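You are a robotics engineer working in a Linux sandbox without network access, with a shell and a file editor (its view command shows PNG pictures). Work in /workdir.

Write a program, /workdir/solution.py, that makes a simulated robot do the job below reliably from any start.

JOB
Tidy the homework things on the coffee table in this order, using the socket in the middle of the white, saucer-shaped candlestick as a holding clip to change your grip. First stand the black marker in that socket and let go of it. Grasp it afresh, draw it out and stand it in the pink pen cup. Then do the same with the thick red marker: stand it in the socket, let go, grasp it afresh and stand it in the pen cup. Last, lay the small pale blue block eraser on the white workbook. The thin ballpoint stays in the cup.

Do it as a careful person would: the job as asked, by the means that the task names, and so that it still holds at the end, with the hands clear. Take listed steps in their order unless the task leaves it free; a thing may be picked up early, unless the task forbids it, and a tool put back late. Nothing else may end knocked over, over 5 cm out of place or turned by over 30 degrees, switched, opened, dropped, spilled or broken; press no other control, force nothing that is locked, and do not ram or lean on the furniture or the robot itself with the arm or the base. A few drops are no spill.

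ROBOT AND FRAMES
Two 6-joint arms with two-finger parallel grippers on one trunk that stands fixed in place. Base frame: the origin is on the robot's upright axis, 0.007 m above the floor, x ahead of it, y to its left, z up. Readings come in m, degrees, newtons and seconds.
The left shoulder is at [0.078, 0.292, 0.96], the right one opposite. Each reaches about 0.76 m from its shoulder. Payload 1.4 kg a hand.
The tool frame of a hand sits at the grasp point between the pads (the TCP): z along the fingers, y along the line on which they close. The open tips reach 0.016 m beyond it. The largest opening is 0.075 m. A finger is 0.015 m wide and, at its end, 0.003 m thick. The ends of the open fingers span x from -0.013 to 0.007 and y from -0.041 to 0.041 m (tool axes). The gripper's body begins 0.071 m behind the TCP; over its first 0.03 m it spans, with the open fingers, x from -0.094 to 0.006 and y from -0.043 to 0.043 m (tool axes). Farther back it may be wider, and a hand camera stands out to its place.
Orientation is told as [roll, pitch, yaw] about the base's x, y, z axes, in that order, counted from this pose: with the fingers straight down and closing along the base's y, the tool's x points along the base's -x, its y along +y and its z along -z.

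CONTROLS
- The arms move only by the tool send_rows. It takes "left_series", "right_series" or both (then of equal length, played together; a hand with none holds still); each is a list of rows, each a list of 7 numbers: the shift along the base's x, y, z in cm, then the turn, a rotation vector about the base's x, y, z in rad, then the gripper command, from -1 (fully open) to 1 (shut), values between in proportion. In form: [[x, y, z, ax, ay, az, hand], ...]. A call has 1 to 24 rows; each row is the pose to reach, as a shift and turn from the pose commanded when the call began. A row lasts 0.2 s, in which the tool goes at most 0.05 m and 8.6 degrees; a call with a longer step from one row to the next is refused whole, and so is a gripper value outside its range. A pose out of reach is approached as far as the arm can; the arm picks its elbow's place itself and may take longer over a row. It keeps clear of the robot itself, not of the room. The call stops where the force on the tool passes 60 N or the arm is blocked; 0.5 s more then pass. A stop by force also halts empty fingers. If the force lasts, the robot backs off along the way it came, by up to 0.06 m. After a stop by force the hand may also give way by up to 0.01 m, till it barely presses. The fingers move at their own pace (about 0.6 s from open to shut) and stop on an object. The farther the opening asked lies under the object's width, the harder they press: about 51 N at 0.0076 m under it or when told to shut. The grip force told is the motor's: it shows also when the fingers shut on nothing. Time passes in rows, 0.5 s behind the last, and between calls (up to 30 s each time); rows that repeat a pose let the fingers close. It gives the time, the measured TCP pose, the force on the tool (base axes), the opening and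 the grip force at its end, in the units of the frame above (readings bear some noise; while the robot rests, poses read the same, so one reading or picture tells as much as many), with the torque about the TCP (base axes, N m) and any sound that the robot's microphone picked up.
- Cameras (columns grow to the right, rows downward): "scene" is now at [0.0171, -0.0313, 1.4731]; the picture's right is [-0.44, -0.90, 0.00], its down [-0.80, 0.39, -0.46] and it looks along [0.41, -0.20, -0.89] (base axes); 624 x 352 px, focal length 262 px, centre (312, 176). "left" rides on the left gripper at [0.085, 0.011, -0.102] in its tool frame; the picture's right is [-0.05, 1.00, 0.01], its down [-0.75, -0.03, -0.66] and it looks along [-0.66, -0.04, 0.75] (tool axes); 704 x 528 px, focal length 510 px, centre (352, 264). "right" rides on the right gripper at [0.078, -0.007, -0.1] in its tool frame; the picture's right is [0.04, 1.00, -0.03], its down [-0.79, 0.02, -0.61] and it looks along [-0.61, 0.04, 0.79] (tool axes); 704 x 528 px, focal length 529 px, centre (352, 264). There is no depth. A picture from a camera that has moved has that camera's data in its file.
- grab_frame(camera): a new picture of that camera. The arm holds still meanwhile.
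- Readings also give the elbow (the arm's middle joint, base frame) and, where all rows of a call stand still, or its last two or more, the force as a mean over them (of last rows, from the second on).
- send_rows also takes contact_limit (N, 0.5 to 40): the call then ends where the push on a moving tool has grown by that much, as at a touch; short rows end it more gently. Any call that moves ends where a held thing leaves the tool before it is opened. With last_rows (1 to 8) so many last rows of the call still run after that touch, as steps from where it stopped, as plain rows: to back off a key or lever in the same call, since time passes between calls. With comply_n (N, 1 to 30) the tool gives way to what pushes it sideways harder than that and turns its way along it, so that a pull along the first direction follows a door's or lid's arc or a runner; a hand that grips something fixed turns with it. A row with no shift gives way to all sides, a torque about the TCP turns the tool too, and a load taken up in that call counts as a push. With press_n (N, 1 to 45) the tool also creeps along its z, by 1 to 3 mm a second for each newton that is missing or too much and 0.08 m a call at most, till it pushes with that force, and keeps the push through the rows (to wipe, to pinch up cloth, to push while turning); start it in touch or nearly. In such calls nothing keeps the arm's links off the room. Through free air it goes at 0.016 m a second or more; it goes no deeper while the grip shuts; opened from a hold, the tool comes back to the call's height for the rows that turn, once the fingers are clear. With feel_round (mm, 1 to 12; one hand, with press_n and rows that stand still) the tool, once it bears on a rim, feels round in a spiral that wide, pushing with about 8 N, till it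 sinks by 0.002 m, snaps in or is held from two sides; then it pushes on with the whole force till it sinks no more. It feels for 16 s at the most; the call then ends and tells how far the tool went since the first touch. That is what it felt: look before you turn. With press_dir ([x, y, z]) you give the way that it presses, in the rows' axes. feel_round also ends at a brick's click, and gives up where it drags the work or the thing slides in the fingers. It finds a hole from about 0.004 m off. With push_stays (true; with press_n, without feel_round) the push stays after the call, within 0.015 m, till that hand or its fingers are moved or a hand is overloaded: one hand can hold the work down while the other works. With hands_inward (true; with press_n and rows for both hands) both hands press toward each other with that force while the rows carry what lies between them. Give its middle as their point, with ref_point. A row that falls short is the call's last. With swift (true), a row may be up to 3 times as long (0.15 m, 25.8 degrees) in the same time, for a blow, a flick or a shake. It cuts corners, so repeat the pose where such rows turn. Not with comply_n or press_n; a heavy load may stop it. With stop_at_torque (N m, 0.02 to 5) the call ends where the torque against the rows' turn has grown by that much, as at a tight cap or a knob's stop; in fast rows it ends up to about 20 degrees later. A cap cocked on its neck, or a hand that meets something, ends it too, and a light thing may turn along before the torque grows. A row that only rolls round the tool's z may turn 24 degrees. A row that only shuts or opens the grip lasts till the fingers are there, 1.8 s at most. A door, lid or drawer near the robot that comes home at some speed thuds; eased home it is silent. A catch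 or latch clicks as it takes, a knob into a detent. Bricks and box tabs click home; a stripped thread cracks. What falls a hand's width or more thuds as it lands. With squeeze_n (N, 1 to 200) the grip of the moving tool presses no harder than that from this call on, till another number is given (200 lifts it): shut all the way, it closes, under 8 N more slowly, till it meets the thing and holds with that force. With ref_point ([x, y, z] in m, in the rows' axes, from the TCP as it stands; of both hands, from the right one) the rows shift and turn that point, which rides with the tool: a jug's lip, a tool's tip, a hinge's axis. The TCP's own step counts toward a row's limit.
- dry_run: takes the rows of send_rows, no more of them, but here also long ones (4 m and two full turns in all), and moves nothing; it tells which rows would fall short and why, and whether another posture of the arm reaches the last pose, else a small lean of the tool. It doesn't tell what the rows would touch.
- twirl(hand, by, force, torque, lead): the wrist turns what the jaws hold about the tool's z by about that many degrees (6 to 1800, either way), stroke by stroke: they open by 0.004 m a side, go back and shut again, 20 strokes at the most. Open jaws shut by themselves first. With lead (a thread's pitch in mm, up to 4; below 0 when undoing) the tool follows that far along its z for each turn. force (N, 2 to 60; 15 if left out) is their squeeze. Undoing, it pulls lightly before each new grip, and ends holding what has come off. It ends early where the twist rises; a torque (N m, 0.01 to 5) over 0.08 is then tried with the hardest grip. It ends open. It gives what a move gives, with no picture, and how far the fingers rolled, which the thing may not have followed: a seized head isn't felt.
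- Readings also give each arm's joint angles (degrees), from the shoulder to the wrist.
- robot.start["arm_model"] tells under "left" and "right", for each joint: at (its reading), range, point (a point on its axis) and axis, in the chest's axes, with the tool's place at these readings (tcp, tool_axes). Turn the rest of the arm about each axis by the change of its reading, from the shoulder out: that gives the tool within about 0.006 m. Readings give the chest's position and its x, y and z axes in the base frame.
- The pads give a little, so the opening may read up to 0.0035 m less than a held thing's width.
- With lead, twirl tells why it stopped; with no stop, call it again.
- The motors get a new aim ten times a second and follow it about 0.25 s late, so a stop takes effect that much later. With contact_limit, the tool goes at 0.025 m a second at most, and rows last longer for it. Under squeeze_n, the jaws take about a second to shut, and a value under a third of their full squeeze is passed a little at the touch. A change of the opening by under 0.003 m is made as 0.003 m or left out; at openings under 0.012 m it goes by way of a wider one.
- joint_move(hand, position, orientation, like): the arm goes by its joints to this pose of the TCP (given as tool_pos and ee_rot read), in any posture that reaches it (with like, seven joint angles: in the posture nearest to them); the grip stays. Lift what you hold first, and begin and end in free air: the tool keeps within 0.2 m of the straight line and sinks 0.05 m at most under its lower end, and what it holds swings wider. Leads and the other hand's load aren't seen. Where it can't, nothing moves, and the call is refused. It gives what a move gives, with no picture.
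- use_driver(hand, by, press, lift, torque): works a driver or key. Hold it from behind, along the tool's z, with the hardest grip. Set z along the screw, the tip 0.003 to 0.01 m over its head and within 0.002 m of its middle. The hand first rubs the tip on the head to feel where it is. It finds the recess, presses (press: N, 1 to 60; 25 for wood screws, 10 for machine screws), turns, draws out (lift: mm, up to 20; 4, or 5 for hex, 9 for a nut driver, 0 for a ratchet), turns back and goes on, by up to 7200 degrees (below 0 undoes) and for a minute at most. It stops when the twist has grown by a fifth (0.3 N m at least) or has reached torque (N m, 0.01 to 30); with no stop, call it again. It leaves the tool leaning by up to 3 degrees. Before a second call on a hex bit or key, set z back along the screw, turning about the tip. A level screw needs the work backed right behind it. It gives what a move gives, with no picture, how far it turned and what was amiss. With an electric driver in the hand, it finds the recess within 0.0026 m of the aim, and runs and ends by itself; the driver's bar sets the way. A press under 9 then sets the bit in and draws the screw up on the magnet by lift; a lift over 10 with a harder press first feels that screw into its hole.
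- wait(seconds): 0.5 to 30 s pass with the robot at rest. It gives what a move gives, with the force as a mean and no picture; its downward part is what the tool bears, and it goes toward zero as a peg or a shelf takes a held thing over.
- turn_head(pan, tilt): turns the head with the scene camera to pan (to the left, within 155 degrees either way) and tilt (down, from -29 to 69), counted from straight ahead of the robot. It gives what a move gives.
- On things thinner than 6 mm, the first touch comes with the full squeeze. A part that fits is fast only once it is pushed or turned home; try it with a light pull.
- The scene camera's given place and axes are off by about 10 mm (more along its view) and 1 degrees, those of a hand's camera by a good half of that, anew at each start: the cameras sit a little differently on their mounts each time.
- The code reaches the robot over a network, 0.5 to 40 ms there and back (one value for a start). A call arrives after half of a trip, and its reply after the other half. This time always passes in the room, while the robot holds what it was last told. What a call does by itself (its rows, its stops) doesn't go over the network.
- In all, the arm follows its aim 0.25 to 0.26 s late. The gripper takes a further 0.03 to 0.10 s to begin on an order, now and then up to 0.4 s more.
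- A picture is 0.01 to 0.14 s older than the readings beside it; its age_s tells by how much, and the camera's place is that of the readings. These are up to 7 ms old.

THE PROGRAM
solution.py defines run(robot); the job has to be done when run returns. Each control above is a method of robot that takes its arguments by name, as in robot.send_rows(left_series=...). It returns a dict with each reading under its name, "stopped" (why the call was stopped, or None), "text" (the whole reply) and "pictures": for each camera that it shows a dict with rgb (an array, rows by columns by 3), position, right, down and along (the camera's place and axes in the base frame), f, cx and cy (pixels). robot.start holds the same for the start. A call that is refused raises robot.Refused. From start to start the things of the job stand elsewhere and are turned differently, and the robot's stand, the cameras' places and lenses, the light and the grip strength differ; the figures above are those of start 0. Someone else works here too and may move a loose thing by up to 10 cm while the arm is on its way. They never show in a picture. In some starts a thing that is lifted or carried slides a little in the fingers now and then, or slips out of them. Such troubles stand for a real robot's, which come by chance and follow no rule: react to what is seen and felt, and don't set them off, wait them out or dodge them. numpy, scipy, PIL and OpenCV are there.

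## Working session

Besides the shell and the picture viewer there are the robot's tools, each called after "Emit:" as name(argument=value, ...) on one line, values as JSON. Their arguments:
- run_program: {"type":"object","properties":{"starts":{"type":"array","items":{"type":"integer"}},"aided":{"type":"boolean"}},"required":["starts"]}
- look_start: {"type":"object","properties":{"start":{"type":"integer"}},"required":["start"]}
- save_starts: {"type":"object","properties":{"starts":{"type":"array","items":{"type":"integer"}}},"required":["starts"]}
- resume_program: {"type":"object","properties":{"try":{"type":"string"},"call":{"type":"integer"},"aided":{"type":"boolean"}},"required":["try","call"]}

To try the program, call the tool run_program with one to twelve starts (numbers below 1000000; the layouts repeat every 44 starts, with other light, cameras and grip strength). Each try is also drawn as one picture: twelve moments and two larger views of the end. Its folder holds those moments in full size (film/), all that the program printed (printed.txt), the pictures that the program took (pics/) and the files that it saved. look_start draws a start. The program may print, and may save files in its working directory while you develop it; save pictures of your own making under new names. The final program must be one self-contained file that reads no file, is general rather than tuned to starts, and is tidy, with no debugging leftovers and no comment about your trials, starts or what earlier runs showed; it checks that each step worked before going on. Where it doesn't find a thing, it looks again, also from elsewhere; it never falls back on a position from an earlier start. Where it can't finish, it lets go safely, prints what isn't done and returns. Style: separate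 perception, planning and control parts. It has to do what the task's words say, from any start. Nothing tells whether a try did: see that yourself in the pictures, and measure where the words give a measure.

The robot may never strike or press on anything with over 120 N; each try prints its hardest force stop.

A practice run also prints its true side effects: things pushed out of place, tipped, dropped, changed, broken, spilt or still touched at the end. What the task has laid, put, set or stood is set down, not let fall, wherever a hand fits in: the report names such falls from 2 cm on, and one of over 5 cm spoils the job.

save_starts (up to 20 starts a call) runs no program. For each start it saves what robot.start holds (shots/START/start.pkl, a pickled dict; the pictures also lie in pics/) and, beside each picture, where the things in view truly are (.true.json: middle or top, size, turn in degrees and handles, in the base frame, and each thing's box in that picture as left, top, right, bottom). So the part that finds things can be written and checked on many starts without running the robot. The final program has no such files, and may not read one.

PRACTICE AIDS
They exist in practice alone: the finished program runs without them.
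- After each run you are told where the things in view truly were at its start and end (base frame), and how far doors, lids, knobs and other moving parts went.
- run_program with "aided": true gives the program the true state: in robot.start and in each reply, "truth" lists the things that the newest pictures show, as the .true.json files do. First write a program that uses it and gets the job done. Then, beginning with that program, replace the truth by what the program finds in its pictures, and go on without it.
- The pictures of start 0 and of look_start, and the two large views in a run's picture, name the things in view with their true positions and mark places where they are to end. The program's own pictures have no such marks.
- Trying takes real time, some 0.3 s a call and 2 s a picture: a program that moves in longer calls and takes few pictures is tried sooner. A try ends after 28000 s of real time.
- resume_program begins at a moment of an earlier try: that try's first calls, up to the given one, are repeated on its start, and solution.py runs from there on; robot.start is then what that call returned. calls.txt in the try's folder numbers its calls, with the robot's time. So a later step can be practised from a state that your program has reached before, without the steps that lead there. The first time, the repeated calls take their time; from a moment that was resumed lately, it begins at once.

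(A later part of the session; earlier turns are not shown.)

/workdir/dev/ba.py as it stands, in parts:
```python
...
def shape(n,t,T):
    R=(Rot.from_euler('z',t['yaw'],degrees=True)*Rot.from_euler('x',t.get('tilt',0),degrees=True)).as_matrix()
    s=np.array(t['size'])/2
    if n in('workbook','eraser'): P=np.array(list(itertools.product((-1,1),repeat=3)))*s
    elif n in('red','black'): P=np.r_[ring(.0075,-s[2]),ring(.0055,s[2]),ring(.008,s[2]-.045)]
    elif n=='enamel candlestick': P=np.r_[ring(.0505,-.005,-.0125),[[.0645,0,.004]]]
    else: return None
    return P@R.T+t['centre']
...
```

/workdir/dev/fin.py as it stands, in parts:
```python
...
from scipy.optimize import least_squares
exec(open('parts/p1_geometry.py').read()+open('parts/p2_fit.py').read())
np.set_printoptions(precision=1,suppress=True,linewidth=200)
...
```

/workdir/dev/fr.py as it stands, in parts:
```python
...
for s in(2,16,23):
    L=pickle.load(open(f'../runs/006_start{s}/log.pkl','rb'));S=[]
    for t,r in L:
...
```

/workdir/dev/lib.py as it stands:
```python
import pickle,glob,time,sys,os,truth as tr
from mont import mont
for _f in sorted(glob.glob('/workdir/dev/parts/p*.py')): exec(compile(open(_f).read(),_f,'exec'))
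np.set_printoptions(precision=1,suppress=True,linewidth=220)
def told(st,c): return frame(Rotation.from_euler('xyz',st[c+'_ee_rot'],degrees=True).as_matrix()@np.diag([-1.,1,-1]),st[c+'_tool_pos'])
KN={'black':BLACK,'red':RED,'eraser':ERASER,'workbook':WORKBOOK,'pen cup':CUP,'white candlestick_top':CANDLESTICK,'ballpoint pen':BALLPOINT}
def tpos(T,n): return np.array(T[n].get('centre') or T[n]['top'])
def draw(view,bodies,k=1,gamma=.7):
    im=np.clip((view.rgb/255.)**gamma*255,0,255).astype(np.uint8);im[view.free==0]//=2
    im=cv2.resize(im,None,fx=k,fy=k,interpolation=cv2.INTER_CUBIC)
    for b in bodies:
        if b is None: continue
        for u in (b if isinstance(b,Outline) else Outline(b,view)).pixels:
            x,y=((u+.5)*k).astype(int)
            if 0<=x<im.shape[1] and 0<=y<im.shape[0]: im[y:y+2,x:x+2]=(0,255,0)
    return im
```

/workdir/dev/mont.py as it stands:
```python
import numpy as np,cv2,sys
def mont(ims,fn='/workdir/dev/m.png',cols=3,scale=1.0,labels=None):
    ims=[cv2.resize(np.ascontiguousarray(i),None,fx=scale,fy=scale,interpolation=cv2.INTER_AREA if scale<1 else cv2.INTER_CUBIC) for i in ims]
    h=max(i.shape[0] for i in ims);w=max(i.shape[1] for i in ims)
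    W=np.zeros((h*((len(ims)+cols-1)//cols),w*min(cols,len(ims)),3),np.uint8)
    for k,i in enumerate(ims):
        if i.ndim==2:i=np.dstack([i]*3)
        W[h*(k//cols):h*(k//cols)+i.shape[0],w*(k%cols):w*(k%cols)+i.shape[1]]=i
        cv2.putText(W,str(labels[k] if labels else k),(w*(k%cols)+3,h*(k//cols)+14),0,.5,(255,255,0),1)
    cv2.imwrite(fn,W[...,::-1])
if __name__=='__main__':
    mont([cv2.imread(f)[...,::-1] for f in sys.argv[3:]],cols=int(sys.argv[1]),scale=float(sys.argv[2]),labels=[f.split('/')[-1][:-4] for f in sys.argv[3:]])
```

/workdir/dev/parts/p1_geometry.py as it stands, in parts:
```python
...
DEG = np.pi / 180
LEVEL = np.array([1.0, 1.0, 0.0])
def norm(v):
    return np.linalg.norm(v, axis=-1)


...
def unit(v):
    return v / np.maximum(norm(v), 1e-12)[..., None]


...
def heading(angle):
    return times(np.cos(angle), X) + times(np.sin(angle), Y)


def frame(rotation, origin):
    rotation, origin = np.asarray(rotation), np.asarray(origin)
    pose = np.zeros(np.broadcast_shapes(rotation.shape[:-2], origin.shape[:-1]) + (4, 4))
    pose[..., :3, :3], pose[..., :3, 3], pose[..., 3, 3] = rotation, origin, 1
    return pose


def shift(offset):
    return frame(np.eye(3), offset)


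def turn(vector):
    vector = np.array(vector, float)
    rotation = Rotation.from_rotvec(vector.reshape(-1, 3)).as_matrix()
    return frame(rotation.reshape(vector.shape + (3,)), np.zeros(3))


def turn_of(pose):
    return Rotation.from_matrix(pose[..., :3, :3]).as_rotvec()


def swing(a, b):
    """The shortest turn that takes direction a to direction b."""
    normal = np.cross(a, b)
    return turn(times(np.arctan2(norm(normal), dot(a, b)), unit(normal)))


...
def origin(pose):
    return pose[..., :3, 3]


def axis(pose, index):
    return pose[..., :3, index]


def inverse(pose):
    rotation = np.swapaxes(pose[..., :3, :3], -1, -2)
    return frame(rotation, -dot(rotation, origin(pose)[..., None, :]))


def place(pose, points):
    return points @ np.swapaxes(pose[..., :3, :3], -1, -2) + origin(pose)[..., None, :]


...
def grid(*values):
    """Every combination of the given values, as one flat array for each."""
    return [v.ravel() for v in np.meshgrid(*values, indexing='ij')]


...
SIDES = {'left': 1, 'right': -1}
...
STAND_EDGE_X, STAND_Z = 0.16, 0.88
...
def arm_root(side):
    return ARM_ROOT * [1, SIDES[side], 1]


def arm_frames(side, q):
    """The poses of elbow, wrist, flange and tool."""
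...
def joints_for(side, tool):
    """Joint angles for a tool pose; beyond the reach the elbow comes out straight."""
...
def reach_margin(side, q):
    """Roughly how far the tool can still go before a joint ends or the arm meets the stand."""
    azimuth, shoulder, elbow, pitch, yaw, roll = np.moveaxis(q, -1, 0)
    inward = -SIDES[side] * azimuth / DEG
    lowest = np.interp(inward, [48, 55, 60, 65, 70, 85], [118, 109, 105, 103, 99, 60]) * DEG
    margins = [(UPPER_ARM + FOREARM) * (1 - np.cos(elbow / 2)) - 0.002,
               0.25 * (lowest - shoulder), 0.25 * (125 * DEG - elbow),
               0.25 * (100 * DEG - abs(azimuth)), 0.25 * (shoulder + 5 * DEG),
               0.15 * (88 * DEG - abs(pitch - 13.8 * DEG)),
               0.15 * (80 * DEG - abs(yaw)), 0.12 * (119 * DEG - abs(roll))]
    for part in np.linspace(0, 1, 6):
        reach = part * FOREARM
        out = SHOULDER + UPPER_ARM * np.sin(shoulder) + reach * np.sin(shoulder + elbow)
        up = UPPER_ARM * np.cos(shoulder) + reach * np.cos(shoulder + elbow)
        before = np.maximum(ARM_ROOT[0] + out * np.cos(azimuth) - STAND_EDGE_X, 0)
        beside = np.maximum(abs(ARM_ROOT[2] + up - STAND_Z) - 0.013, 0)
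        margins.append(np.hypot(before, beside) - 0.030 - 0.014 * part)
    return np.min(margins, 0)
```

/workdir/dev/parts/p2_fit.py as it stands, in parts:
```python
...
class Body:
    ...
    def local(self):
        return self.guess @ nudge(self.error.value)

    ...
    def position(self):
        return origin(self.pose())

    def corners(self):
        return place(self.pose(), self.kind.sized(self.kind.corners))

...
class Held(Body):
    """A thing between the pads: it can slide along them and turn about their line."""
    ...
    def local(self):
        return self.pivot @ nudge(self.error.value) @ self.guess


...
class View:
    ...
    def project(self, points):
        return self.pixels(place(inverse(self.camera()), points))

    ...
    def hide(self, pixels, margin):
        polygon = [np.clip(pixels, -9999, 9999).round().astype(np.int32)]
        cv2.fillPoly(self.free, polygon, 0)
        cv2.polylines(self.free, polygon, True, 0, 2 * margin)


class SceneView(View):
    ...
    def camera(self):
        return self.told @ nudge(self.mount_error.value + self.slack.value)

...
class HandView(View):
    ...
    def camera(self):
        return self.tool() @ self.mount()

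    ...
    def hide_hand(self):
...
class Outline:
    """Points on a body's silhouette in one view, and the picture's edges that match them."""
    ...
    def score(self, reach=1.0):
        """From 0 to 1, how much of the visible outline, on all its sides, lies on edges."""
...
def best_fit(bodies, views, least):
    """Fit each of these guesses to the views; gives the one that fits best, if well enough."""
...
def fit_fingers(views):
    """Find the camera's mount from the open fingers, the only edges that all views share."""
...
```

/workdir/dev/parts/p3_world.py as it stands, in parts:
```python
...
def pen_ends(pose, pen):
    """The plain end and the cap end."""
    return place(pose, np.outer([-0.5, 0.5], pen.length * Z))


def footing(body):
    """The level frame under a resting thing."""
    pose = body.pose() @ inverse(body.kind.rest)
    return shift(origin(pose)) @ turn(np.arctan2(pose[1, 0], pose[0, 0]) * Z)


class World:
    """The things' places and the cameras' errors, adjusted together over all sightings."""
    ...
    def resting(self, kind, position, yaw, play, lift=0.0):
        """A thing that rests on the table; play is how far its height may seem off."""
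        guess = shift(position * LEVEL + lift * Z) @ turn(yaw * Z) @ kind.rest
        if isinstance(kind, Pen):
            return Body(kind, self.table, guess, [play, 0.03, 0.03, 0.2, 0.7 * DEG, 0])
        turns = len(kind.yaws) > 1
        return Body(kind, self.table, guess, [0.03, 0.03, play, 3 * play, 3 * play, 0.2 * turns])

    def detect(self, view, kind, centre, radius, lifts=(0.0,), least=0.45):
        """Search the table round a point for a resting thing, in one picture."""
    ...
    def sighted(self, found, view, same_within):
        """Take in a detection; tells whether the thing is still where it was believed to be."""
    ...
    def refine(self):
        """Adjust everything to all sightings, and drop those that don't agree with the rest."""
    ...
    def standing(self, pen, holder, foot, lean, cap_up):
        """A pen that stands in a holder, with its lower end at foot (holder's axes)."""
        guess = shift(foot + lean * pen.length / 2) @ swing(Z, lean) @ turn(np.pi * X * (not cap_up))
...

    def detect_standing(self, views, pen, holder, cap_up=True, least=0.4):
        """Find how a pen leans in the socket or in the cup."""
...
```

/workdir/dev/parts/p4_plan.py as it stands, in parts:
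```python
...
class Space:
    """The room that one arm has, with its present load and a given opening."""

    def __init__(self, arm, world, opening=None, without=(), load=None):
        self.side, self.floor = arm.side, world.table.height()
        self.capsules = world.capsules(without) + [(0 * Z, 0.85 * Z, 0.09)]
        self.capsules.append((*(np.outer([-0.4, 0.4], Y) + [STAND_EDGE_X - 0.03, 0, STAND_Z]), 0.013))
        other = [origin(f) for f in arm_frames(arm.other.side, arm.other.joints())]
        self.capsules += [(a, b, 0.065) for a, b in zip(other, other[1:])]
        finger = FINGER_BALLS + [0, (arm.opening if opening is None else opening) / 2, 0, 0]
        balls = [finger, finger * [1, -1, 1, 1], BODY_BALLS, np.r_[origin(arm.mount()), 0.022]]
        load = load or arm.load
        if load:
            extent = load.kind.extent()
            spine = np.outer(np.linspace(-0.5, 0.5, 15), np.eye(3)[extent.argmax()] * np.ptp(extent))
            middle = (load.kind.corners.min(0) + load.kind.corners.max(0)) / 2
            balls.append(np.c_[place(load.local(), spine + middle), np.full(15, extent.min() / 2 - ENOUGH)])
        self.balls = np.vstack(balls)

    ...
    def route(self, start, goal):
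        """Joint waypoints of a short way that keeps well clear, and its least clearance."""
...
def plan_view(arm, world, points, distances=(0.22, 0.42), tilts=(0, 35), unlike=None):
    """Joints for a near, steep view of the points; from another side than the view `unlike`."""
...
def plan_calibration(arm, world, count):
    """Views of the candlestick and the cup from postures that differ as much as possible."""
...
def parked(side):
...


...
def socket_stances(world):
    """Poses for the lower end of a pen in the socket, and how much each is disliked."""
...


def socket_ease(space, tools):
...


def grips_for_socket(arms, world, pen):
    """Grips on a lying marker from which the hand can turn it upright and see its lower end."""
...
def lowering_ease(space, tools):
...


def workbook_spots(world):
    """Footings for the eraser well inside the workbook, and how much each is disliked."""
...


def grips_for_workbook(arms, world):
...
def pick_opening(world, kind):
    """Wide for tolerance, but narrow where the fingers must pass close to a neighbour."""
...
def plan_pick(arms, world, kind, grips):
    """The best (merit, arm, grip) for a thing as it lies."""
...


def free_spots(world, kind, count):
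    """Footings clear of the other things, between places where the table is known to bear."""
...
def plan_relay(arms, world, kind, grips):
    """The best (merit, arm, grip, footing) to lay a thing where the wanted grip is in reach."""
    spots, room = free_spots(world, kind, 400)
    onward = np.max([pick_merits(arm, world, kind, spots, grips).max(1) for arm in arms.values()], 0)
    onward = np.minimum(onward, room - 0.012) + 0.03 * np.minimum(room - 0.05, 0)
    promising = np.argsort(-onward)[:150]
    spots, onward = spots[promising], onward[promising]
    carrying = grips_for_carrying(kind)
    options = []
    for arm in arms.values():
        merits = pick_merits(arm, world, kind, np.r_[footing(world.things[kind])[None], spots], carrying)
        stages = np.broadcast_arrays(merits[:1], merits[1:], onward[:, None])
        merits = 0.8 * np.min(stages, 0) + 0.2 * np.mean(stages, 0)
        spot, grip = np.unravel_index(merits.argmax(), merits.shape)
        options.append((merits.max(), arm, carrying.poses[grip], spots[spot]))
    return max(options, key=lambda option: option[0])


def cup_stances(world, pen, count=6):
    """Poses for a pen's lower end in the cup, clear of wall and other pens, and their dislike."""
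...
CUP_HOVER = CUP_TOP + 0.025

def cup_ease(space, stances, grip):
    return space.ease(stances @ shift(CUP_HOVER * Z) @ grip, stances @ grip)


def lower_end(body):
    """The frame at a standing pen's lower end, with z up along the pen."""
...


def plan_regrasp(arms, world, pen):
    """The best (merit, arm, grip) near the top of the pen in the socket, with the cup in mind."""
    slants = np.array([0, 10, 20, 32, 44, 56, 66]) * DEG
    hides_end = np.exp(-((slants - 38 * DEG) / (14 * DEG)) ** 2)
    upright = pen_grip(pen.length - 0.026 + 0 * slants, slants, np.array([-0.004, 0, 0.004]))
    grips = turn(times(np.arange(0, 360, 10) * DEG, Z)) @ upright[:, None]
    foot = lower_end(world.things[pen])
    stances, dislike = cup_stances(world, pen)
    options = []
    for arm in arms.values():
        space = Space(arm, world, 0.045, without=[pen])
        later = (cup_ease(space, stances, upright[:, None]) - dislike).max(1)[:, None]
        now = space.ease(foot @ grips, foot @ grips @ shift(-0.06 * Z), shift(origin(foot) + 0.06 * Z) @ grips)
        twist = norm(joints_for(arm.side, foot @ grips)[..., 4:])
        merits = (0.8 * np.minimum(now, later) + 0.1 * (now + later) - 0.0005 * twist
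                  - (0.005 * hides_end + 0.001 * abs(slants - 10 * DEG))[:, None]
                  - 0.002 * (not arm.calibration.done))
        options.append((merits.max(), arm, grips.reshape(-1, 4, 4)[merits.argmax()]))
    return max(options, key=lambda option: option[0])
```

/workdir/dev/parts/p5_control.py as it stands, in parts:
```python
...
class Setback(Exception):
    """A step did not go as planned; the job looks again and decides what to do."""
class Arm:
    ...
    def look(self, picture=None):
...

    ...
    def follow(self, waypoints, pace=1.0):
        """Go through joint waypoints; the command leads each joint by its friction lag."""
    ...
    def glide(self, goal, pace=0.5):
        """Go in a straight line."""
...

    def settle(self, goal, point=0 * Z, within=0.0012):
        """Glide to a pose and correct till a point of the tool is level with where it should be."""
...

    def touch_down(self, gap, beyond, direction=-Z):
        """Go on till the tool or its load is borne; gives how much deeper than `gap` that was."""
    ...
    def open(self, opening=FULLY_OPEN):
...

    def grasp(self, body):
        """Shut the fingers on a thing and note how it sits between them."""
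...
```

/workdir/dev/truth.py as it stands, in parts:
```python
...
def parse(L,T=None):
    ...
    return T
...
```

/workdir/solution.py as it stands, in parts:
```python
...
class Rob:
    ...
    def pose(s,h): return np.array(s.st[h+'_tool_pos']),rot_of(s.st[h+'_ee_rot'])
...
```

```bash
cd /workdir/dev/parts
python3 - <<'EOF'
s=open('p4_plan.py').read()
s=s.replace('''    promising = np.argsort(-onward)[:150]
    spots, onward = spots[promising], onward[promising]
''','')
s=s.replace("free_spots(world, kind, 400)","free_spots(world, kind, 900)")
s=s.replace('''        space = Space(arm, world, 0.045, without=[pen])
        later = (cup_ease(space, stances, upright[:, None]) - dislike).max(1)[:, None]
''','''        later = (cup_ease(arm, world, pen, stances, upright[:, None]) - dislike).max(1)[:, None]
        space = Space(arm, world, 0.045, without=[pen])
''')
s=s.replace('''def cup_ease(space, stances, grip):
''','''def cup_ease(arm, world, pen, stances, grip):
    space = Space(arm, world, 0.035, without=[pen, CUP])
''')
open('p4_plan.py','w').write(s)
s=open('p1_geometry.py').read()
s=s.replace("(1 - np.cos(elbow / 2)) - 0.002,","(1 - np.cos(elbow / 2)) - 0.002 - 0.03 * (elbow <= 0),")
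open('p1_geometry.py','w').write(s)
EOF
cat > p6_job.py <<'EOF'


# ======================================================================================
# The job
# ======================================================================================

GOOD_PLAN = 0.004


class Scout:
    """Looks about with the head and the hands, and keeps the world up to date."""

    def __init__(self, robot, arms, world):
        self.robot, self.arms, self.world = robot, arms, world

    def travel(self, arm, joints):
        """Take an arm to these joints by a clear way, with the other arm parked."""
        if norm(arm.other.joints() - parked(arm.other.side)) > 0.3 and norm(joints - parked(arm.side)) > 0.3:
            self.travel(arm.other, parked(arm.other.side))
        space = Space(arm, self.world)
        waypoints, clearance = space.route(arm.joints(), joints)
        if clearance < min(0, space.clearance(arm.joints())) - 0.003:
            raise Setback(f'the {arm.side} arm has no clear way')
        arm.follow(waypoints)

    def go(self, arm, pose):
        self.travel(arm, joints_for(arm.side, pose))

    def park(self):
        for arm in sorted(self.arms.values(), key=lambda arm: -arm.pose()[2, 3]):
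            if norm(arm.joints() - parked(arm.side)) > 0.3:
                self.travel(arm, parked(arm.side))

    def scene_view(self, toward=None):
        if toward is not None:
            self.robot.turn_head(pan=float(np.arctan2(toward[1], toward[0]) / DEG), tilt=66)
        view = SceneView(self.robot.grab_frame(camera='scene')['pictures']['scene'], self.world.scene_mount)
        stand = [(STAND_EDGE_X, -0.4), (STAND_EDGE_X, 0.4), (-0.1, 0.4), (-0.1, -0.4)]
        view.hide(view.project(np.c_[stand, [STAND_Z] * 4]), margin=1)
        for arm in self.arms.values():
            links = [arm_root(arm.side)] + [origin(f) for f in arm_frames(arm.side, arm.joints())]
            for link, radius in zip(zip(links, links[1:]), (0.04, 0.04, 0.04, 0.035)):
                distance = norm(np.mean(link, 0) - origin(view.camera()))
                view.hide(view.project(np.array(link)), margin=int(radius / distance * view.focal))
        return view

    def survey(self):
        """Find the things roughly with the head camera, beginning with the cup."""
        world = self.world
        self.park()
        for pan in (0, -40, 40, -80, 80):
            view = self.scene_view(heading(pan * DEG))
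            cup = world.detect(view, CUP, 0.5 * heading(pan * DEG), 0.45)
            candlestick = cup and world.detect(view, CANDLESTICK, cup.position(), 0.3, least=0.4)
            if candlestick:
                break
        else:
            raise Setback('the pen cup and the candlestick are not in sight')
        others = [world.detect(view, kind, cup.position(), radius, least=0.55)
                  for kind, radius in ((WORKBOOK, 0.48), (ERASER, 0.33), (RED, 0.3))]
        for found in filter(None, [cup, candlestick, *others]):
            world.sighted(found, view, same_within=0)
        world.refine()
        self.calibrate(self.nearest_arm(world.things[CANDLESTICK].position()))
        world.supported += list(world.things[CANDLESTICK].corners()) + [world.things[CUP].position()]

    def nearest_arm(self, point):
        return min(self.arms.values(),
                   key=lambda arm: norm((point - arm_root(arm.side)) * LEVEL) - 0.18 * arm.calibration.done)

    def calibrate(self, arm):
        """Learn an arm's errors from views of its fingers, the candlestick and the cup."""
        if arm.calibration.done:
            return
        world, views = self.world, []
        arm.open()
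        for joints in plan_calibration(arm, world, 6):
            self.travel(arm, joints)
            views.append(arm.look())
        world.sightings += fit_fingers(views)
        seen = 0
        for view in views:
            view.hide_hand()
            for kind in (CANDLESTICK, CUP):
                found = world.detect(view, kind, world.things[kind].position(), 0.09, UNSURE_LIFTS)
                seen += bool(found) and world.sighted(found, view, same_within=0.15)
        world.refine()
        if seen < 6:
            raise Setback(f'the {arm.side} camera did not see the candlestick and the cup')
        arm.calibration.done = True

    def look_at(self, arm, points, **wishes):
        self.calibrate(arm)
        self.travel(arm, plan_view(arm, self.world, points, **wishes))
        return arm.look()

    def confirm(self, view, kind, within=0.012, radius=0.05, lifts=(0.0,)):
        """Look for a thing near its believed place; tells whether it is still there."""
        found = self.world.detect(view, kind, self.world.things[kind].position(), radius, lifts)
        same = bool(found) and self.world.sighted(found, view, within)
        self.world.refine()
        return same

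    def find(self, kind, arm=None):
        """Find a resting thing with a hand camera, till two pictures agree on its place."""
        world = self.world
        last = world.things.get(kind) or world.things.get(RED if kind is BLACK else BLACK)
        cup = world.things[CUP].position()
        areas = [last.position()] * bool(last) + [cup + 0.2 * heading(a * DEG) for a in (200, 140, 20, -40, 90, -90)]
        view = None
        for _ in range(14):
            if kind in world.things:
                points = world.things[kind].corners()
                ends = points[[0, -1]] if isinstance(kind, Pen) else points
                view = self.look_at(arm or self.nearest_arm(points.mean(0)), np.vstack(np.linspace(ends, ends[::-1], 5)),
                                    unlike=view, distances=(0.22, 0.42 + 0.12 * (kind is WORKBOOK)))
                believed = world.things[kind]
                if self.confirm(view, kind, within=0.015, radius=0.06):
                    world.supported.append(world.things[kind].position())
                    return
                if world.things[kind] is not believed:
                    continue
                centre = world.things.pop(kind).position()
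            elif areas:
                centre = np.r_[areas.pop(0)[:2], world.table.height()]
                points = centre + np.vstack([r * heading(np.arange(12) * 30 * DEG) for r in (0.05, 0.1, 0.15)])
                view = self.look_at(arm or self.nearest_arm(centre), points, distances=(0.35, 0.52))
            else:
                break
            found = world.detect(view, kind, centre, 0.2)
            if found:
                world.sighted(found, view, same_within=0)
        raise Setback(f'the {kind.name} is not to be found')

    def find_standing(self, arm, pens, holder):
        """Find how these pens lean in a holder, from two sides; gives the views."""
        world = self.world
        base = world.things[holder].position()
        ring = heading(np.arange(12) * 30 * DEG)
        points = base + np.vstack([0.05 * ring + 0.01 * Z, 0.04 * ring + 0.12 * Z, 0.045 * ring + 0.18 * Z])
        views = []
        for _ in range(5):
            view = self.look_at(arm, points, distances=(0.25, 0.38), tilts=(4, 22), unlike=views[0] if views else None)
            if self.confirm(view, holder, within=0.008, radius=0.12):
                views.append(view)
            else:
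                views = [view]
            if len(views) == 2:
                break
        for pen in pens:
            cap_up = pen not in world.things or world.things[pen].pose()[2, 2] > 0
            world.things.pop(pen, None)
            found = world.detect_standing(views, pen, holder, cap_up)
            if found:
                world.things[pen] = found
        return views


class Job:
    def __init__(self, robot):
        self.arms = {side: Arm(robot, side) for side in SIDES}
        self.arms['left'].other, self.arms['right'].other = self.arms['right'], self.arms['left']
        self.world = World()
        self.scout = Scout(robot, self.arms, self.world)

    def pick(self, arm, kind, grip):
        """Take a resting thing off the table."""
        world, scout = self.world, self.scout
        scout.calibrate(arm)
        scout.go(arm, shift(0.06 * Z) @ footing(world.things[kind]) @ grip)
        if not scout.confirm(arm.look(), kind, radius=0.025):
            raise Setback(f'the {kind.name} is not where it was')
        arm.open(pick_opening(world, kind))
        goal = footing(world.things[kind]) @ grip
        arm.settle(shift(0.03 * Z) @ goal)
        if kind is ERASER:
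            arm.glide(goal)
        else:
            arm.glide(shift(0.012 * Z) @ goal)
            arm.touch_down(arm.pose()[2, 3] - goal[2, 3], beyond=0.008)
        arm.grasp(world.things[kind])
        del world.things[kind]
        arm.glide(shift(0.05 * Z) @ arm.pose())

    def lay(self, arm, spot):
        """Set the load down on a footing and let go."""
        kind = arm.load.kind
        goal = spot @ kind.rest @ inverse(arm.load.local())
        arm.glide(shift(0.012 * Z) @ goal)
        arm.touch_down(arm.pose()[2, 3] - goal[2, 3], beyond=0.02)
        arm.open(arm.opening + 0.018)
        self.world.things[kind] = self.world.resting(kind, origin(spot), turn_of(spot)[2], 0.002,
                                                     spot[2, 3] - self.world.table.height())
        arm.glide(shift(0.06 * Z) @ arm.pose())
        arm.open()

    def fetch(self, kind, grips_wanted):
        """Take a thing in one of the wanted grips, first laying it elsewhere if none is in reach."""
        for _ in range(3):
            self.scout.find(kind)
            grips = grips_wanted()
            merit, arm, grip = plan_pick(self.arms, self.world, kind, grips)
            relay = plan_relay(self.arms, self.world, kind, grips) if merit < GOOD_PLAN else [-1]
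            if max(merit, relay[0]) < -0.006:
                break
            if merit > relay[0] - 0.002:
                self.pick(arm, kind, grip)
                return arm
            _, arm, grip, spot = relay
            self.pick(arm, kind, grip)
            self.scout.go(arm, shift(0.05 * Z) @ spot @ grip)
            self.lay(arm, spot)
        raise Setback(f'the {kind.name} cannot be reached')

    def check_load(self, arm, view):
        """Measure how the held marker sits in the fingers."""
        load = arm.load
        guesses = []
        for angle, slide in zip(*grid(np.arange(-16, 17, 2) * DEG, np.arange(-0.024, 0.025, 0.006))):
            guess = Held(load.kind, shift(0.006 * Z) @ turn(angle * Y) @ shift(-0.006 * Z) @ load.local() @ shift(slide * Z))
            guesses.append((Outline(guess, view).score(2) - 0.1 * abs(angle) - abs(slide), guess))
        guesses = [guess for _, guess in sorted(guesses, key=lambda g: -g[0])[:4]]
        arm.load = best_fit(guesses, [view], 0.3) or load
        view.hide(Outline(arm.load, view).pixels, margin=3)

    def stand_in_socket(self, arm):
        world, scout, pen = self.world, self.scout, arm.load.kind

        def tip():
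            held = arm.load.local()
            low, high = sorted(pen_ends(held, pen), key=lambda end: end[0] - end[2])
            up = unit(high - low)
            return frame(np.transpose([np.cross(axis(held, 1), up), axis(held, 1), up]), low)

        stances, dislike = socket_stances(world)
        ease = socket_ease(Space(arm, world, 0.06, loaded=False), stances @ inverse(tip())) - dislike
        twist = norm(joints_for(arm.side, stances @ inverse(tip()))[:, 5:])
        stance = shift(-world.things[CANDLESTICK].position()) @ stances[(ease - 0.0005 * twist).argmax()]

        def above(height):
            return shift(world.things[CANDLESTICK].position()) @ stance @ shift(height * Z) @ inverse(tip())

        scout.go(arm, above(0.07))
        for height in (0.05, 0.038):
            view = arm.look()
            self.check_load(arm, view)
            if not scout.confirm(view, CANDLESTICK, within=0.02):
                raise Setback('the candlestick is not where it was')
            arm.settle(above(height), origin(tip()))
        arm.glide(above(0.026))
        deeper = arm.touch_down(arm.pose()[2, 3] - above(0)[2, 3], 0.03, -axis(stance, 2))
        if deeper < -0.018:
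            arm.glide(above(0.07))
            raise Setback(f'the {pen.name} did not go into the socket')
        cap_up = (arm.pose() @ arm.load.local())[2, 2] > 0
        arm.open()
        world.things[pen] = world.standing(pen, CANDLESTICK, SOCKET_FLOOR * Z, Z, cap_up)
        arm.glide(shift(0.02 * Z) @ arm.pose() @ shift(-0.06 * Z))

    def regrasp(self, arm, pen):
        """Grasp the marker in the socket afresh and draw it out."""
        world, scout = self.world, self.scout
        scout.find_standing(arm, [BALLPOINT] + [BLACK] * (pen is RED), CUP)
        views = scout.find_standing(arm, [pen], CANDLESTICK)
        if pen not in world.things:
            raise Setback(f'the {pen.name} does not stand in the socket')
        merit, arm, grip = plan_regrasp(self.arms, world, pen)
        scout.calibrate(arm)
        body = world.things[pen]
        scout.go(arm, lower_end(body) @ grip @ shift(-0.06 * Z))
        view = arm.look()
        if not scout.confirm(view, CANDLESTICK) or not best_fit([body], views + [view], 0.35):
            raise Setback(f'the {pen.name} is not where it was')
        arm.open(0.045)
        foot = lower_end(body)
        arm.settle(foot @ grip)
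        arm.grasp(body)
        del world.things[pen]
        pivot = world.things[CANDLESTICK].position() + 0.02 * Z
        upright = shift(pivot) @ swing(axis(foot, 2), Z) @ shift(-pivot) @ arm.pose()
        arm.glide(shift(0.004 * Z) @ upright, pace=0.3)
        arm.glide(shift(0.06 * Z) @ upright)
        return arm

    def stand_in_cup(self, arm):
        world, scout, pen = self.world, self.scout, arm.load.kind

        def tip():
            held = arm.load.local()
            low, high = sorted(pen_ends(held, pen), key=lambda end: end[0] - end[2])
            up = unit(high - low)
            return frame(np.transpose([np.cross(axis(held, 1), up), axis(held, 1), up]), low)

        stances, dislike = cup_stances(world, pen)
        ease = cup_ease(arm, world, pen, stances, inverse(tip())) - dislike
        change = norm(joints_for(arm.side, stances @ inverse(tip())) - arm.joints())
        stance = shift(-world.things[CUP].position()) @ stances[(ease - 0.0005 * change).argmax()]

        def above(height):
            return shift(world.things[CUP].position()) @ stance @ shift(height * Z) @ inverse(tip())

        scout.go(arm, above(CUP_HOVER))
        view = arm.look()
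        self.check_load(arm, view)
        if not scout.confirm(view, CUP, within=0.02):
            raise Setback('the pen cup is not where it was')
        arm.settle(above(CUP_TOP + 0.005), origin(tip()))
        arm.glide(above(0.08))
        arm.glide(above(0.04))
        deeper = arm.touch_down(arm.pose()[2, 3] - above(0)[2, 3], 0.02, -axis(stance, 2))
        cap_up = (arm.pose() @ arm.load.local())[2, 2] > 0
        arm.open(0.035)
        world.things[pen] = world.standing(pen, CUP, origin(stance), axis(stance, 2), cap_up)
        arm.glide(shift(0.03 * Z) @ arm.pose() @ shift(-0.04 * Z))
        arm.open()

    def lay_on_workbook(self, arm):
        world, scout = self.world, self.scout
        spots, dislike = workbook_spots(world)
        tools = spots @ inverse(arm.load.local())
        ease = lowering_ease(Space(arm, world, 0.045, without=[WORKBOOK], loaded=False), tools) - dislike
        best = (ease - 0.0005 * norm(joints_for(arm.side, tools) - arm.joints())).argmax()
        scout.go(arm, shift(0.05 * Z) @ tools[best])
        self.lay(arm, spots[best])

    def run(self):
        self.scout.survey()
        for kind in (ERASER, RED):
            self.scout.find(kind)
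        self.world.supported.append(self.world.things[WORKBOOK].position())
        for pen in (BLACK, RED):
            arm = self.fetch(pen, lambda: grips_for_socket(self.arms, self.world, pen))
            self.stand_in_socket(arm)
            self.stand_in_cup(self.regrasp(arm, pen))
        self.lay_on_workbook(self.fetch(ERASER, lambda: grips_for_workbook(self.arms, self.world)))
        self.scout.park()


def run(robot):
    try:
        Job(robot).run()
    except Setback as setback:
        print('Not done:', setback)
EOF
python3 - <<'EOF'
s=open('p4_plan.py').read()
s=s.replace("without=(), load=None)","without=(), loaded=True)").replace("        load = load or arm.load\n        if load:","        load = arm.load\n        if load and loaded:")
s=s.replace("without=[pen, CUP])","without=[pen, CUP], loaded=False)")
open('p4_plan.py','w').write(s)
EOF
cd ..; cat > devtail.py <<'EOF'


# ---- dev only
import pickle, time, traceback
LOG, TRACE = [], []
class Tap:
    def __init__(s, robot):
        s.r, s.start, s.Refused = robot, robot.start, robot.Refused
        s.log('start', {}, robot.start)
    def log(s, name, k, r):
        LOG.append((name, k, {**r, 'pictures': {c: {a: b for a, b in p.items() if a != 'rgb'} for c, p in r.get('pictures', {}).items()}}))
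    def __getattr__(s, name):
        def call(**k):
            r = getattr(s.r, name)(**k); s.log(name, k, r); return r
        return call
def _short(a):
    if isinstance(a, Kind): return a.name
    if isinstance(a, Arm): return a.side
    if isinstance(a, Body): return '%s:%.2f' % (a.kind.name, getattr(a, 'score', -1))
    if isinstance(a, (float, np.floating)): return '%.4f' % a
    if isinstance(a, (bool, np.bool_, str)) or a is None: return str(a)
    if isinstance(a, tuple): return ' '.join(filter(None, map(_short, a)))
    return ''
DEPTH = [0]
def _trace(owner, name):
    f = owner[name] if isinstance(owner, dict) else getattr(owner, name)
    def g(*a, **k):
        i = len(TRACE); TRACE.append('%3d %s%s(%s)' % (len(LOG) - 1, ' ' * DEPTH[0], name, _short(a))); DEPTH[0] += 1
        try:
            r = f(*a, **k); TRACE[i] += ' -> ' + _short(r) if r is not None or name.startswith('detect') else ''; return r
        except Setback as e:
            TRACE[i] += ' !! %s' % e; raise
        finally: DEPTH[0] -= 1
    owner.__setitem__(name, g) if isinstance(owner, dict) else setattr(owner, name, g)
for _o, _ns in ((Job, [n for n in vars(Job) if n[0] != '_' and n != 'run']), (Scout, 'survey calibrate confirm find find_standing'.split()), (World, ['detect', 'detect_standing']),
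                (Arm, ['touch_down', 'grasp']), (globals(), ['plan_pick', 'plan_relay', 'plan_regrasp'])):
    for _n in _ns: _trace(_o, _n)
_run = run
def run(robot):
    try: _run(Tap(robot))
    except Exception: print(traceback.format_exc()[-700:])
    finally:
        pickle.dump(LOG, open('log.pkl', 'wb')); open('trace.txt', 'w').write('\n'.join(TRACE) + '\n')
EOF
cat > build.sh <<'EOF'
#!/bin/sh
cd /workdir/dev; cat parts/p*.py > ../solution.py; [ "$1" = final ] || cat devtail.py >> ../solution.py; python3 -c "exec(open('../solution.py').read())"
EOF
chmod +x build.sh; ./build.sh; export OMP_NUM_THREADS=1; (python3 t_plan.py 0 > o0 &  python3 t_plan.py 1 > o1; wait; sort -n o0 o1 | egrep '^(10|11|13|32|37|42)') 2>&1 | tail -8
```

```text
/workdir/dev/t_plan.py:23: RuntimeWarning: invalid value encountered in arccos
  W.things[k]=W.standing(k,CANDLESTICK,.005*Z,unit(Z+.22*heading(s)),True);m,a,G=plan_regrasp(A,W,k);o+=f' re {a.side[0]}{m*1000:4.1f} {np.degrees(np.arccos(-G[2,2])):2.0f}';del W.things[k]
10 | l  6.8  55             re l-59.5 10 | l  8.4  56             re l-59.9 10 | r  8.9  60             1s
11 | l 11.0  62             re l 9.8 10 | l 11.0  62             re l 9.8 10 | l -4.3  49 relay l-2.7 2s
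13 | r-12.4 D50 relay l 5.9 re r 9.8 10 | r-18.2 D55 relay r-15.0 re r 9.8 10 | l-80.2  90 relay l-68.0 6s
32 | l-11.2 D49 relay l 7.1 re r 9.9 10 | r-83.2 D62 relay l-1.7 re r 9.9 10 | l-80.2  90 relay r-2.4 4s
37 | l 11.0  62             re l-5.4 32 | l 11.0  62             re l-3.5 32 | r-80.2  90 relay l11.0 1s
42 | r  9.6  56             re l 9.4 10 | r  8.1  50             re l 9.4 10 | r -8.8  77 relay r-6.4 2s
```

Emit:
run_program(starts=[4], aided=true)

```text
start 4: the program ran to its end; ended at 55 s after 30 calls; force stops 0; side effects: none; picture: runs/009_start4/film.png
truly, at the start (base frame, m): marker middle [0.386, -0.055, 0.431], turned -87.0 degrees; white candlestick top [0.517, 0.179, 0.429], turned 3.0 degrees; pen cup top [0.545, 0.02, 0.428], turned -87.0 degrees; marker middle [0.383, -0.079, 0.431], turned -87.0 degrees; eraser middle [0.348, 0.008, 0.438], turned 151.0 degrees; workbook middle [0.561, -0.257, 0.431], turned 170.0 degrees; ballpoint pen middle [0.564, 0.022, 0.51], turned -88.0 degrees; pen cup middle [0.545, 0.02, 0.486], turned -87.0 degrees; enamel candlestick middle [0.529, 0.179, 0.441], turned 3.0 degrees; coffee table middle [0.532, 0.039, 0.212], turned -89.0 degrees; glass middle [0.676, 0.415, 0.489], turned -87.0 degrees
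truly, at the end (base frame, m): marker middle [0.386, -0.055, 0.431], turned -87.0 degrees; pen cup top [0.545, 0.02, 0.428], turned -87.0 degrees; marker middle [0.383, -0.079, 0.431], turned -87.0 degrees; eraser middle [0.348, 0.008, 0.438], turned 151.0 degrees; workbook middle [0.561, -0.257, 0.431], turned 170.0 degrees; pen cup middle [0.545, 0.02, 0.486], turned -87.0 degrees; ballpoint pen middle [0.564, 0.022, 0.51], turned -88.0 degrees; coffee table middle [0.532, 0.039, 0.212], turned -89.0 degrees; enamel candlestick middle [0.529, 0.179, 0.441], turned 3.0 degrees
Not done: the black marker is not where it was
```

```bash
cd /workdir/dev; cat > replay.py <<'EOF'
"""replay.py RUN [calls...]  : replays a run's own program on its log; draws the beliefs into the pictures"""
import pickle,glob,sys,os,cv2,numpy as np,truth as tr
from mont import mont
np.set_printoptions(precision=1,suppress=True,linewidth=220)
def folder(r): return sorted(glob.glob(f'/workdir/runs/{r}*') if '_' in r or r[0]=='0' and len(r)==3 else glob.glob(f'/workdir/runs/*_start{r}'))[-1]
class End(BaseException): pass
class Fake:
    Refused=ValueError
    def __init__(s,d,hook=None,stop=1e9):
        s.d=d;s.L=pickle.load(open(d+'/log.pkl','rb'));s.i=0;s.hook=hook;s.stop=stop;s.T={};s.start=s.get(0)
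    def get(s,i):
        r=s.L[i][2];tr.parse(r.get('truth',[]),s.T)
        for c,p in r['pictures'].items(): p['rgb']=np.ascontiguousarray(cv2.imread(f'{s.d}/pics/{i:03d}_{c}.png')[...,::-1])
        return r
    def __getattr__(s,n):
        def call(**k):
            if s.hook: s.hook(s)
            s.i+=1
            if s.i>=len(s.L) or s.i>s.stop: raise End
            if s.L[s.i][0]!=n: print('diverged at',s.i,n);raise End
            return s.get(s.i)
        return call
def draw(G,view,bodies,k=1,gamma=.75):
    im=np.clip((view.rgb/255.)**gamma*255,0,255).astype(np.uint8);im=cv2.resize(im,None,fx=k,fy=k,interpolation=cv2.INTER_CUBIC)
    for b in bodies:
        o=G['Outline'](b,view)
        for u,v in zip(o.pixels,o.visible):
            x,y=np.clip((u+.5)*k-.5,-9,9999).astype(int)
            if 0<=x<im.shape[1] and 0<=y<im.shape[0]: im[y:y+2,x:x+2]=(0,255,0) if v else (0,160,255)
    return im
def replay(r,on_view=None,stop=1e9,src=None):
    d=folder(r);G={};code=open(src or d+'/solution.py').read().split('# ---- dev only')[0];exec(compile(code,src or d+'/solution.py','exec'),G);V={};init=G['View'].__init__;J=[]
    def vi(v,p): init(v,p);V[F.i]=v
    G['View'].__init__=vi
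    def hook(F):
        if F.i and F.i in V and on_view: on_view(G,J[0],F,V[F.i])
    F=Fake(d,hook,stop);J.append(G['Job'](F))
    try: J[0].run();hook(F)
    except End: pass
    except G['Setback'] as e: hook(F)
    return G,J[0],F,V
if __name__=='__main__':
    want=[int(a) for a in sys.argv[2:]];ims=[];lab=[]
    def on_view(G,J,F,v):
        if want and F.i not in want: return
        B=list(J.world.things.values())
        if hasattr(v,'calibration'): B+=[b for b in [J.arms[v.calibration.side].load] if b]
        ims.append(draw(G,v,B)[:450]);lab.append(F.i)
    replay(sys.argv[1],on_view,max(want) if want else 1e9);n=len(ims)
    mont(ims,cols=2 if n<=4 else 3 if n<=9 else 4 if n<=20 else 5,scale=1 if n<=4 else .75 if n<=9 else .55 if n<=20 else .45,labels=lab)
EOF
cat ../runs/009_start4/trace.txt; python3 replay.py 4
```

```text
  0 survey()
  4  detect(pen cup 0.4500) -> pen cup:0.79
  4  detect(candlestick 0.3000) -> candlestick:0.85
  4  detect(workbook 0.4800) -> workbook:0.89
  4  detect(eraser 0.3300) -> eraser:0.85
  4  detect(red marker 0.3000) -> red marker:0.76
  4  calibrate(left)
 17   detect(candlestick 0.0900 -0.0500 -0.0250 0.0000 0.0250 0.0500) -> candlestick:0.81
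 17   detect(pen cup 0.0900 -0.0500 -0.0250 0.0000 0.0250 0.0500) -> pen cup:0.52
 17   detect(candlestick 0.0900 -0.0500 -0.0250 0.0000 0.0250 0.0500) -> candlestick:0.83
 17   detect(pen cup 0.0900 -0.0500 -0.0250 0.0000 0.0250 0.0500) -> pen cup:0.54
 17   detect(candlestick 0.0900 -0.0500 -0.0250 0.0000 0.0250 0.0500) -> candlestick:0.77
 17   detect(pen cup 0.0900 -0.0500 -0.0250 0.0000 0.0250 0.0500) -> pen cup:0.47
 17   detect(candlestick 0.0900 -0.0500 -0.0250 0.0000 0.0250 0.0500) -> candlestick:0.81
 17   detect(pen cup 0.0900 -0.0500 -0.0250 0.0000 0.0250 0.0500) -> pen cup:0.68
 17   detect(candlestick 0.0900 -0.0500 -0.0250 0.0000 0.0250 0.0500) -> candlestick:0.81
 17   detect(pen cup 0.0900 -0.0500 -0.0250 0.0000 0.0250 0.0500) -> pen cup:0.74
 17   detect(candlestick 0.0900 -0.0500 -0.0250 0.0000 0.0250 0.0500) -> candlestick:0.82
 17   detect(pen cup 0.0900 -0.0500 -0.0250 0.0000 0.0250 0.0500) -> pen cup:0.57
 17 find(eraser)
 17  calibrate(left)
 19  confirm(eraser) -> True
 19   detect(eraser 0.0600 0.0000) -> eraser:0.82
 19 find(red marker)
 19  calibrate(left)
 21  confirm(red marker) -> True
 21   detect(red marker 0.0600 0.0000) -> red marker:0.71
 21 fetch(black marker) !! the black marker is not where it was
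 21  find(black marker)
 21   calibrate(left)
 23   detect(black marker 0.2000) -> black marker:0.59
 23   calibrate(left)
 25   confirm(black marker) -> False
 25    detect(black marker 0.0600 0.0000) -> black marker:0.72
 25   calibrate(left)
 27   confirm(black marker) -> True
 27    detect(black marker 0.0600 0.0000) -> black marker:0.58
 27  plan_pick(black marker) -> 0.0090 left
 27  pick(left black marker) !! the black marker is not where it was
 27   calibrate(left)
 30   confirm(black marker) -> False
 30    detect(black marker 0.0250 0.0000) -> black marker:0.79[ WARN:0@0.232] global loadsave.cpp:275 findDecoder imread_('/workdir/runs/009_start4/pics/004_scene.png'): can't open/read file: check file path/integrity
Traceback (most recent call last):
  File "/workdir/dev/replay.py", line 49, in <module>
    replay(sys.argv[1],on_view,max(want) if want else 1e9);n=len(ims)
    ~~~~~~^^^^^^^^^^^^^^^^^^^^^^^^^^^^^^^^^^^^^^^^^^^^^^^^
  File "/workdir/dev/replay.py", line 38, in replay
    try: J[0].run();hook(F)
         ~~~~~~~~^^
  File "/workdir/runs/009_start4/solution.py", line 1565, in run
    self.scout.survey()
    ~~~~~~~~~~~~~~~~~^^
  File "/workdir/runs/009_start4/solution.py", line 1290, in survey
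    view = self.scene_view(heading(pan * DEG))
  File "/workdir/runs/009_start4/solution.py", line 1275, in scene_view
    view = SceneView(self.robot.grab_frame(camera='scene')['pictures']['scene'], self.world.scene_mount)
                     ~~~~~~~~~~~~~~~~~~~~~^^^^^^^^^^^^^^^^
  File "/workdir/dev/replay.py", line 21, in call
    return s.get(s.i)
           ~~~~~^^^^^
  File "/workdir/dev/replay.py", line 13, in get
    for c,p in r['pictures'].items(): p['rgb']=np.ascontiguousarray(cv2.imread(f'{s.d}/pics/{i:03d}_{c}.png')[...,::-1])
                                                                    ~~~~~~~~~~~~~~~~~~~~~~~~~~~~~~~~~~~~~~~~~^^^^^^^^^^
TypeError: 'NoneType' object is not subscriptable
```

View /workdir/dev/m.png

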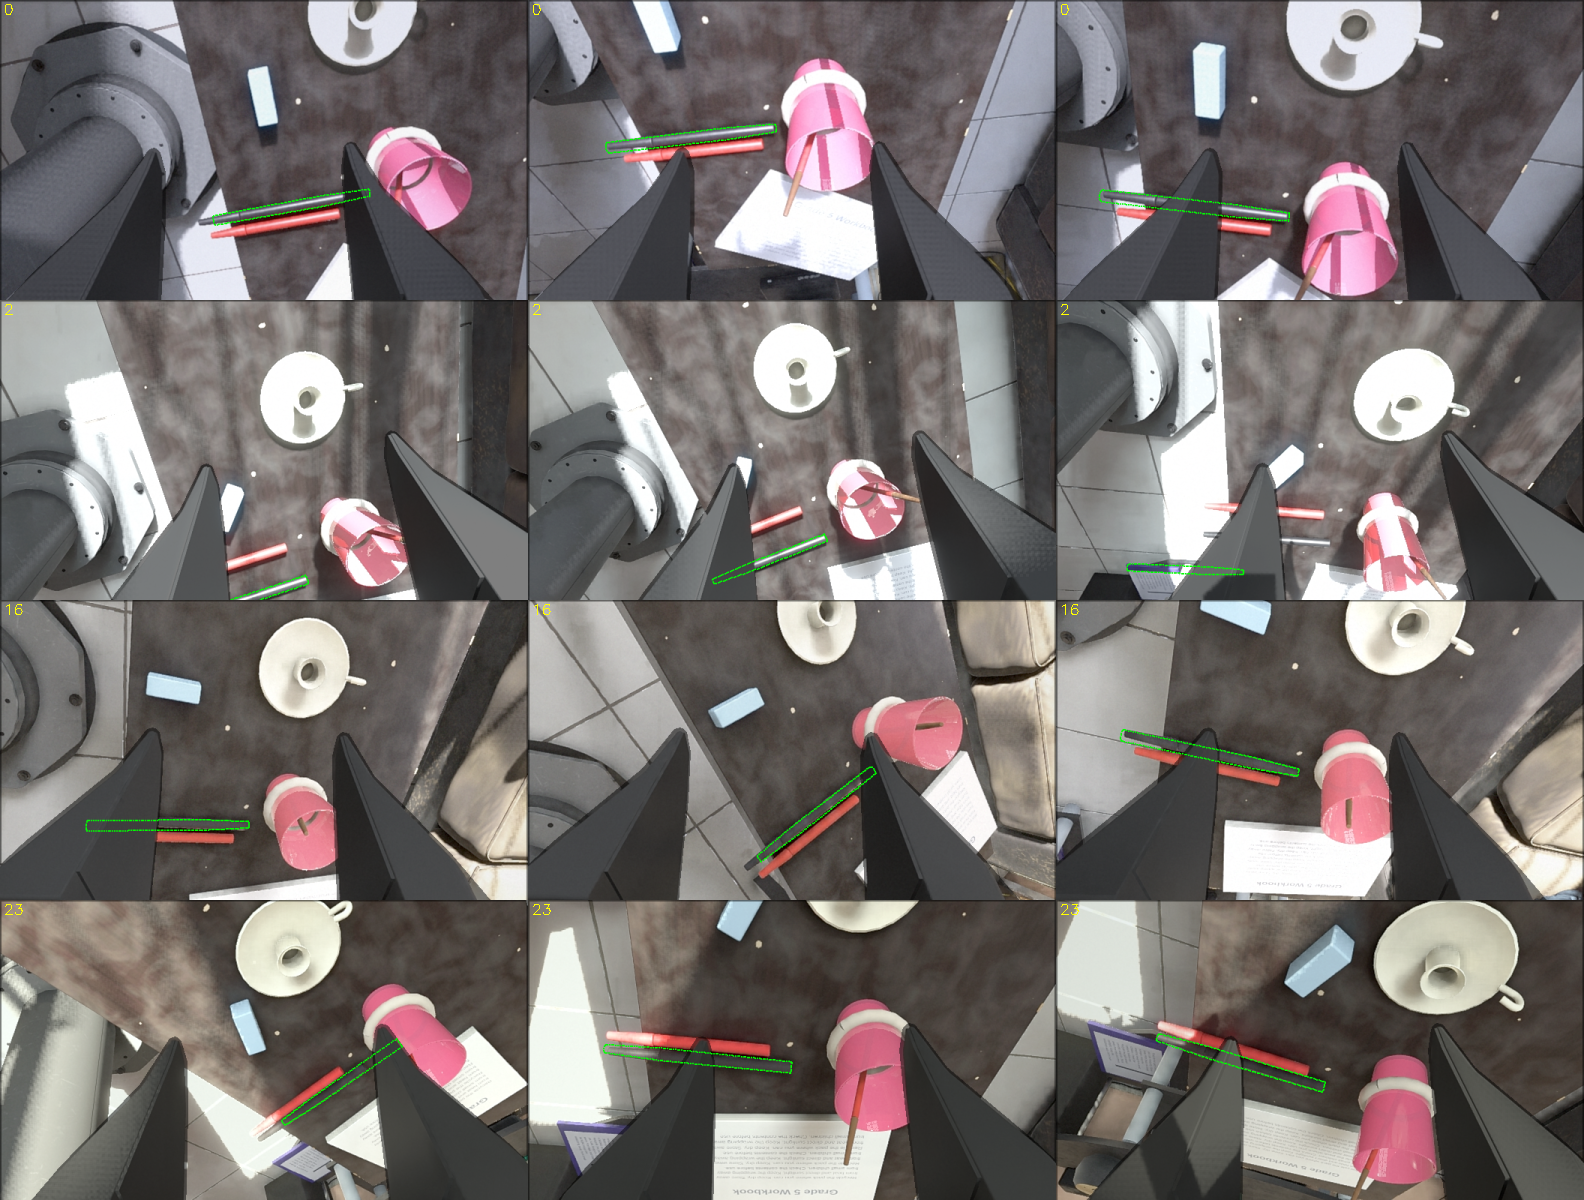

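```bash
cd /workdir/dev; wc -l parts/*; ls ../runs/009_start4/pics | grep png | tr '\n' ' '; head -8 ../runs/009_start4/calls.txt
```

```text
  173 parts/p1_geometry.py
  463 parts/p2_fit.py
  140 parts/p3_world.py
  329 parts/p4_plan.py
  133 parts/p5_control.py
  343 parts/p6_job.py
 1581 total
000_left.png 000_right.png 000_scene.png 005_scene.png 007_left.png 010_left.png 012_left.png 016_left.png 019_left.png 021_left.png 024_left.png 026_left.png 028_left.png 031_left.png 033_left.png 037_left.png 1 3.3 s send_rows
2 7.7 s send_rows
3 8.8 s turn_head
4 8.8 s grab_frame
5 12.6 s send_rows
6 12.6 s grab_frame
7 15.3 s send_rows
8 15.3 s grab_frame
```

```bash
cd /workdir/dev; python3 - <<'EOF'
s=open('replay.py').read()
s=s.replace("s.start=s.get(0)","s.P=sorted(glob.glob(d+'/pics/*.png'),key=lambda f:int(f.split('/')[-1].split('_')[0]))[3:];s.start=s.get(0)")
s=s.replace("cv2.imread(f'{s.d}/pics/{i:03d}_{c}.png')","cv2.imread(s.P.pop(0) if i else f'{s.d}/pics/000_{c}.png')")
open('replay.py','w').write(s)
EOF
rm m.png; python3 replay.py 4
```

```text
(no output)
```

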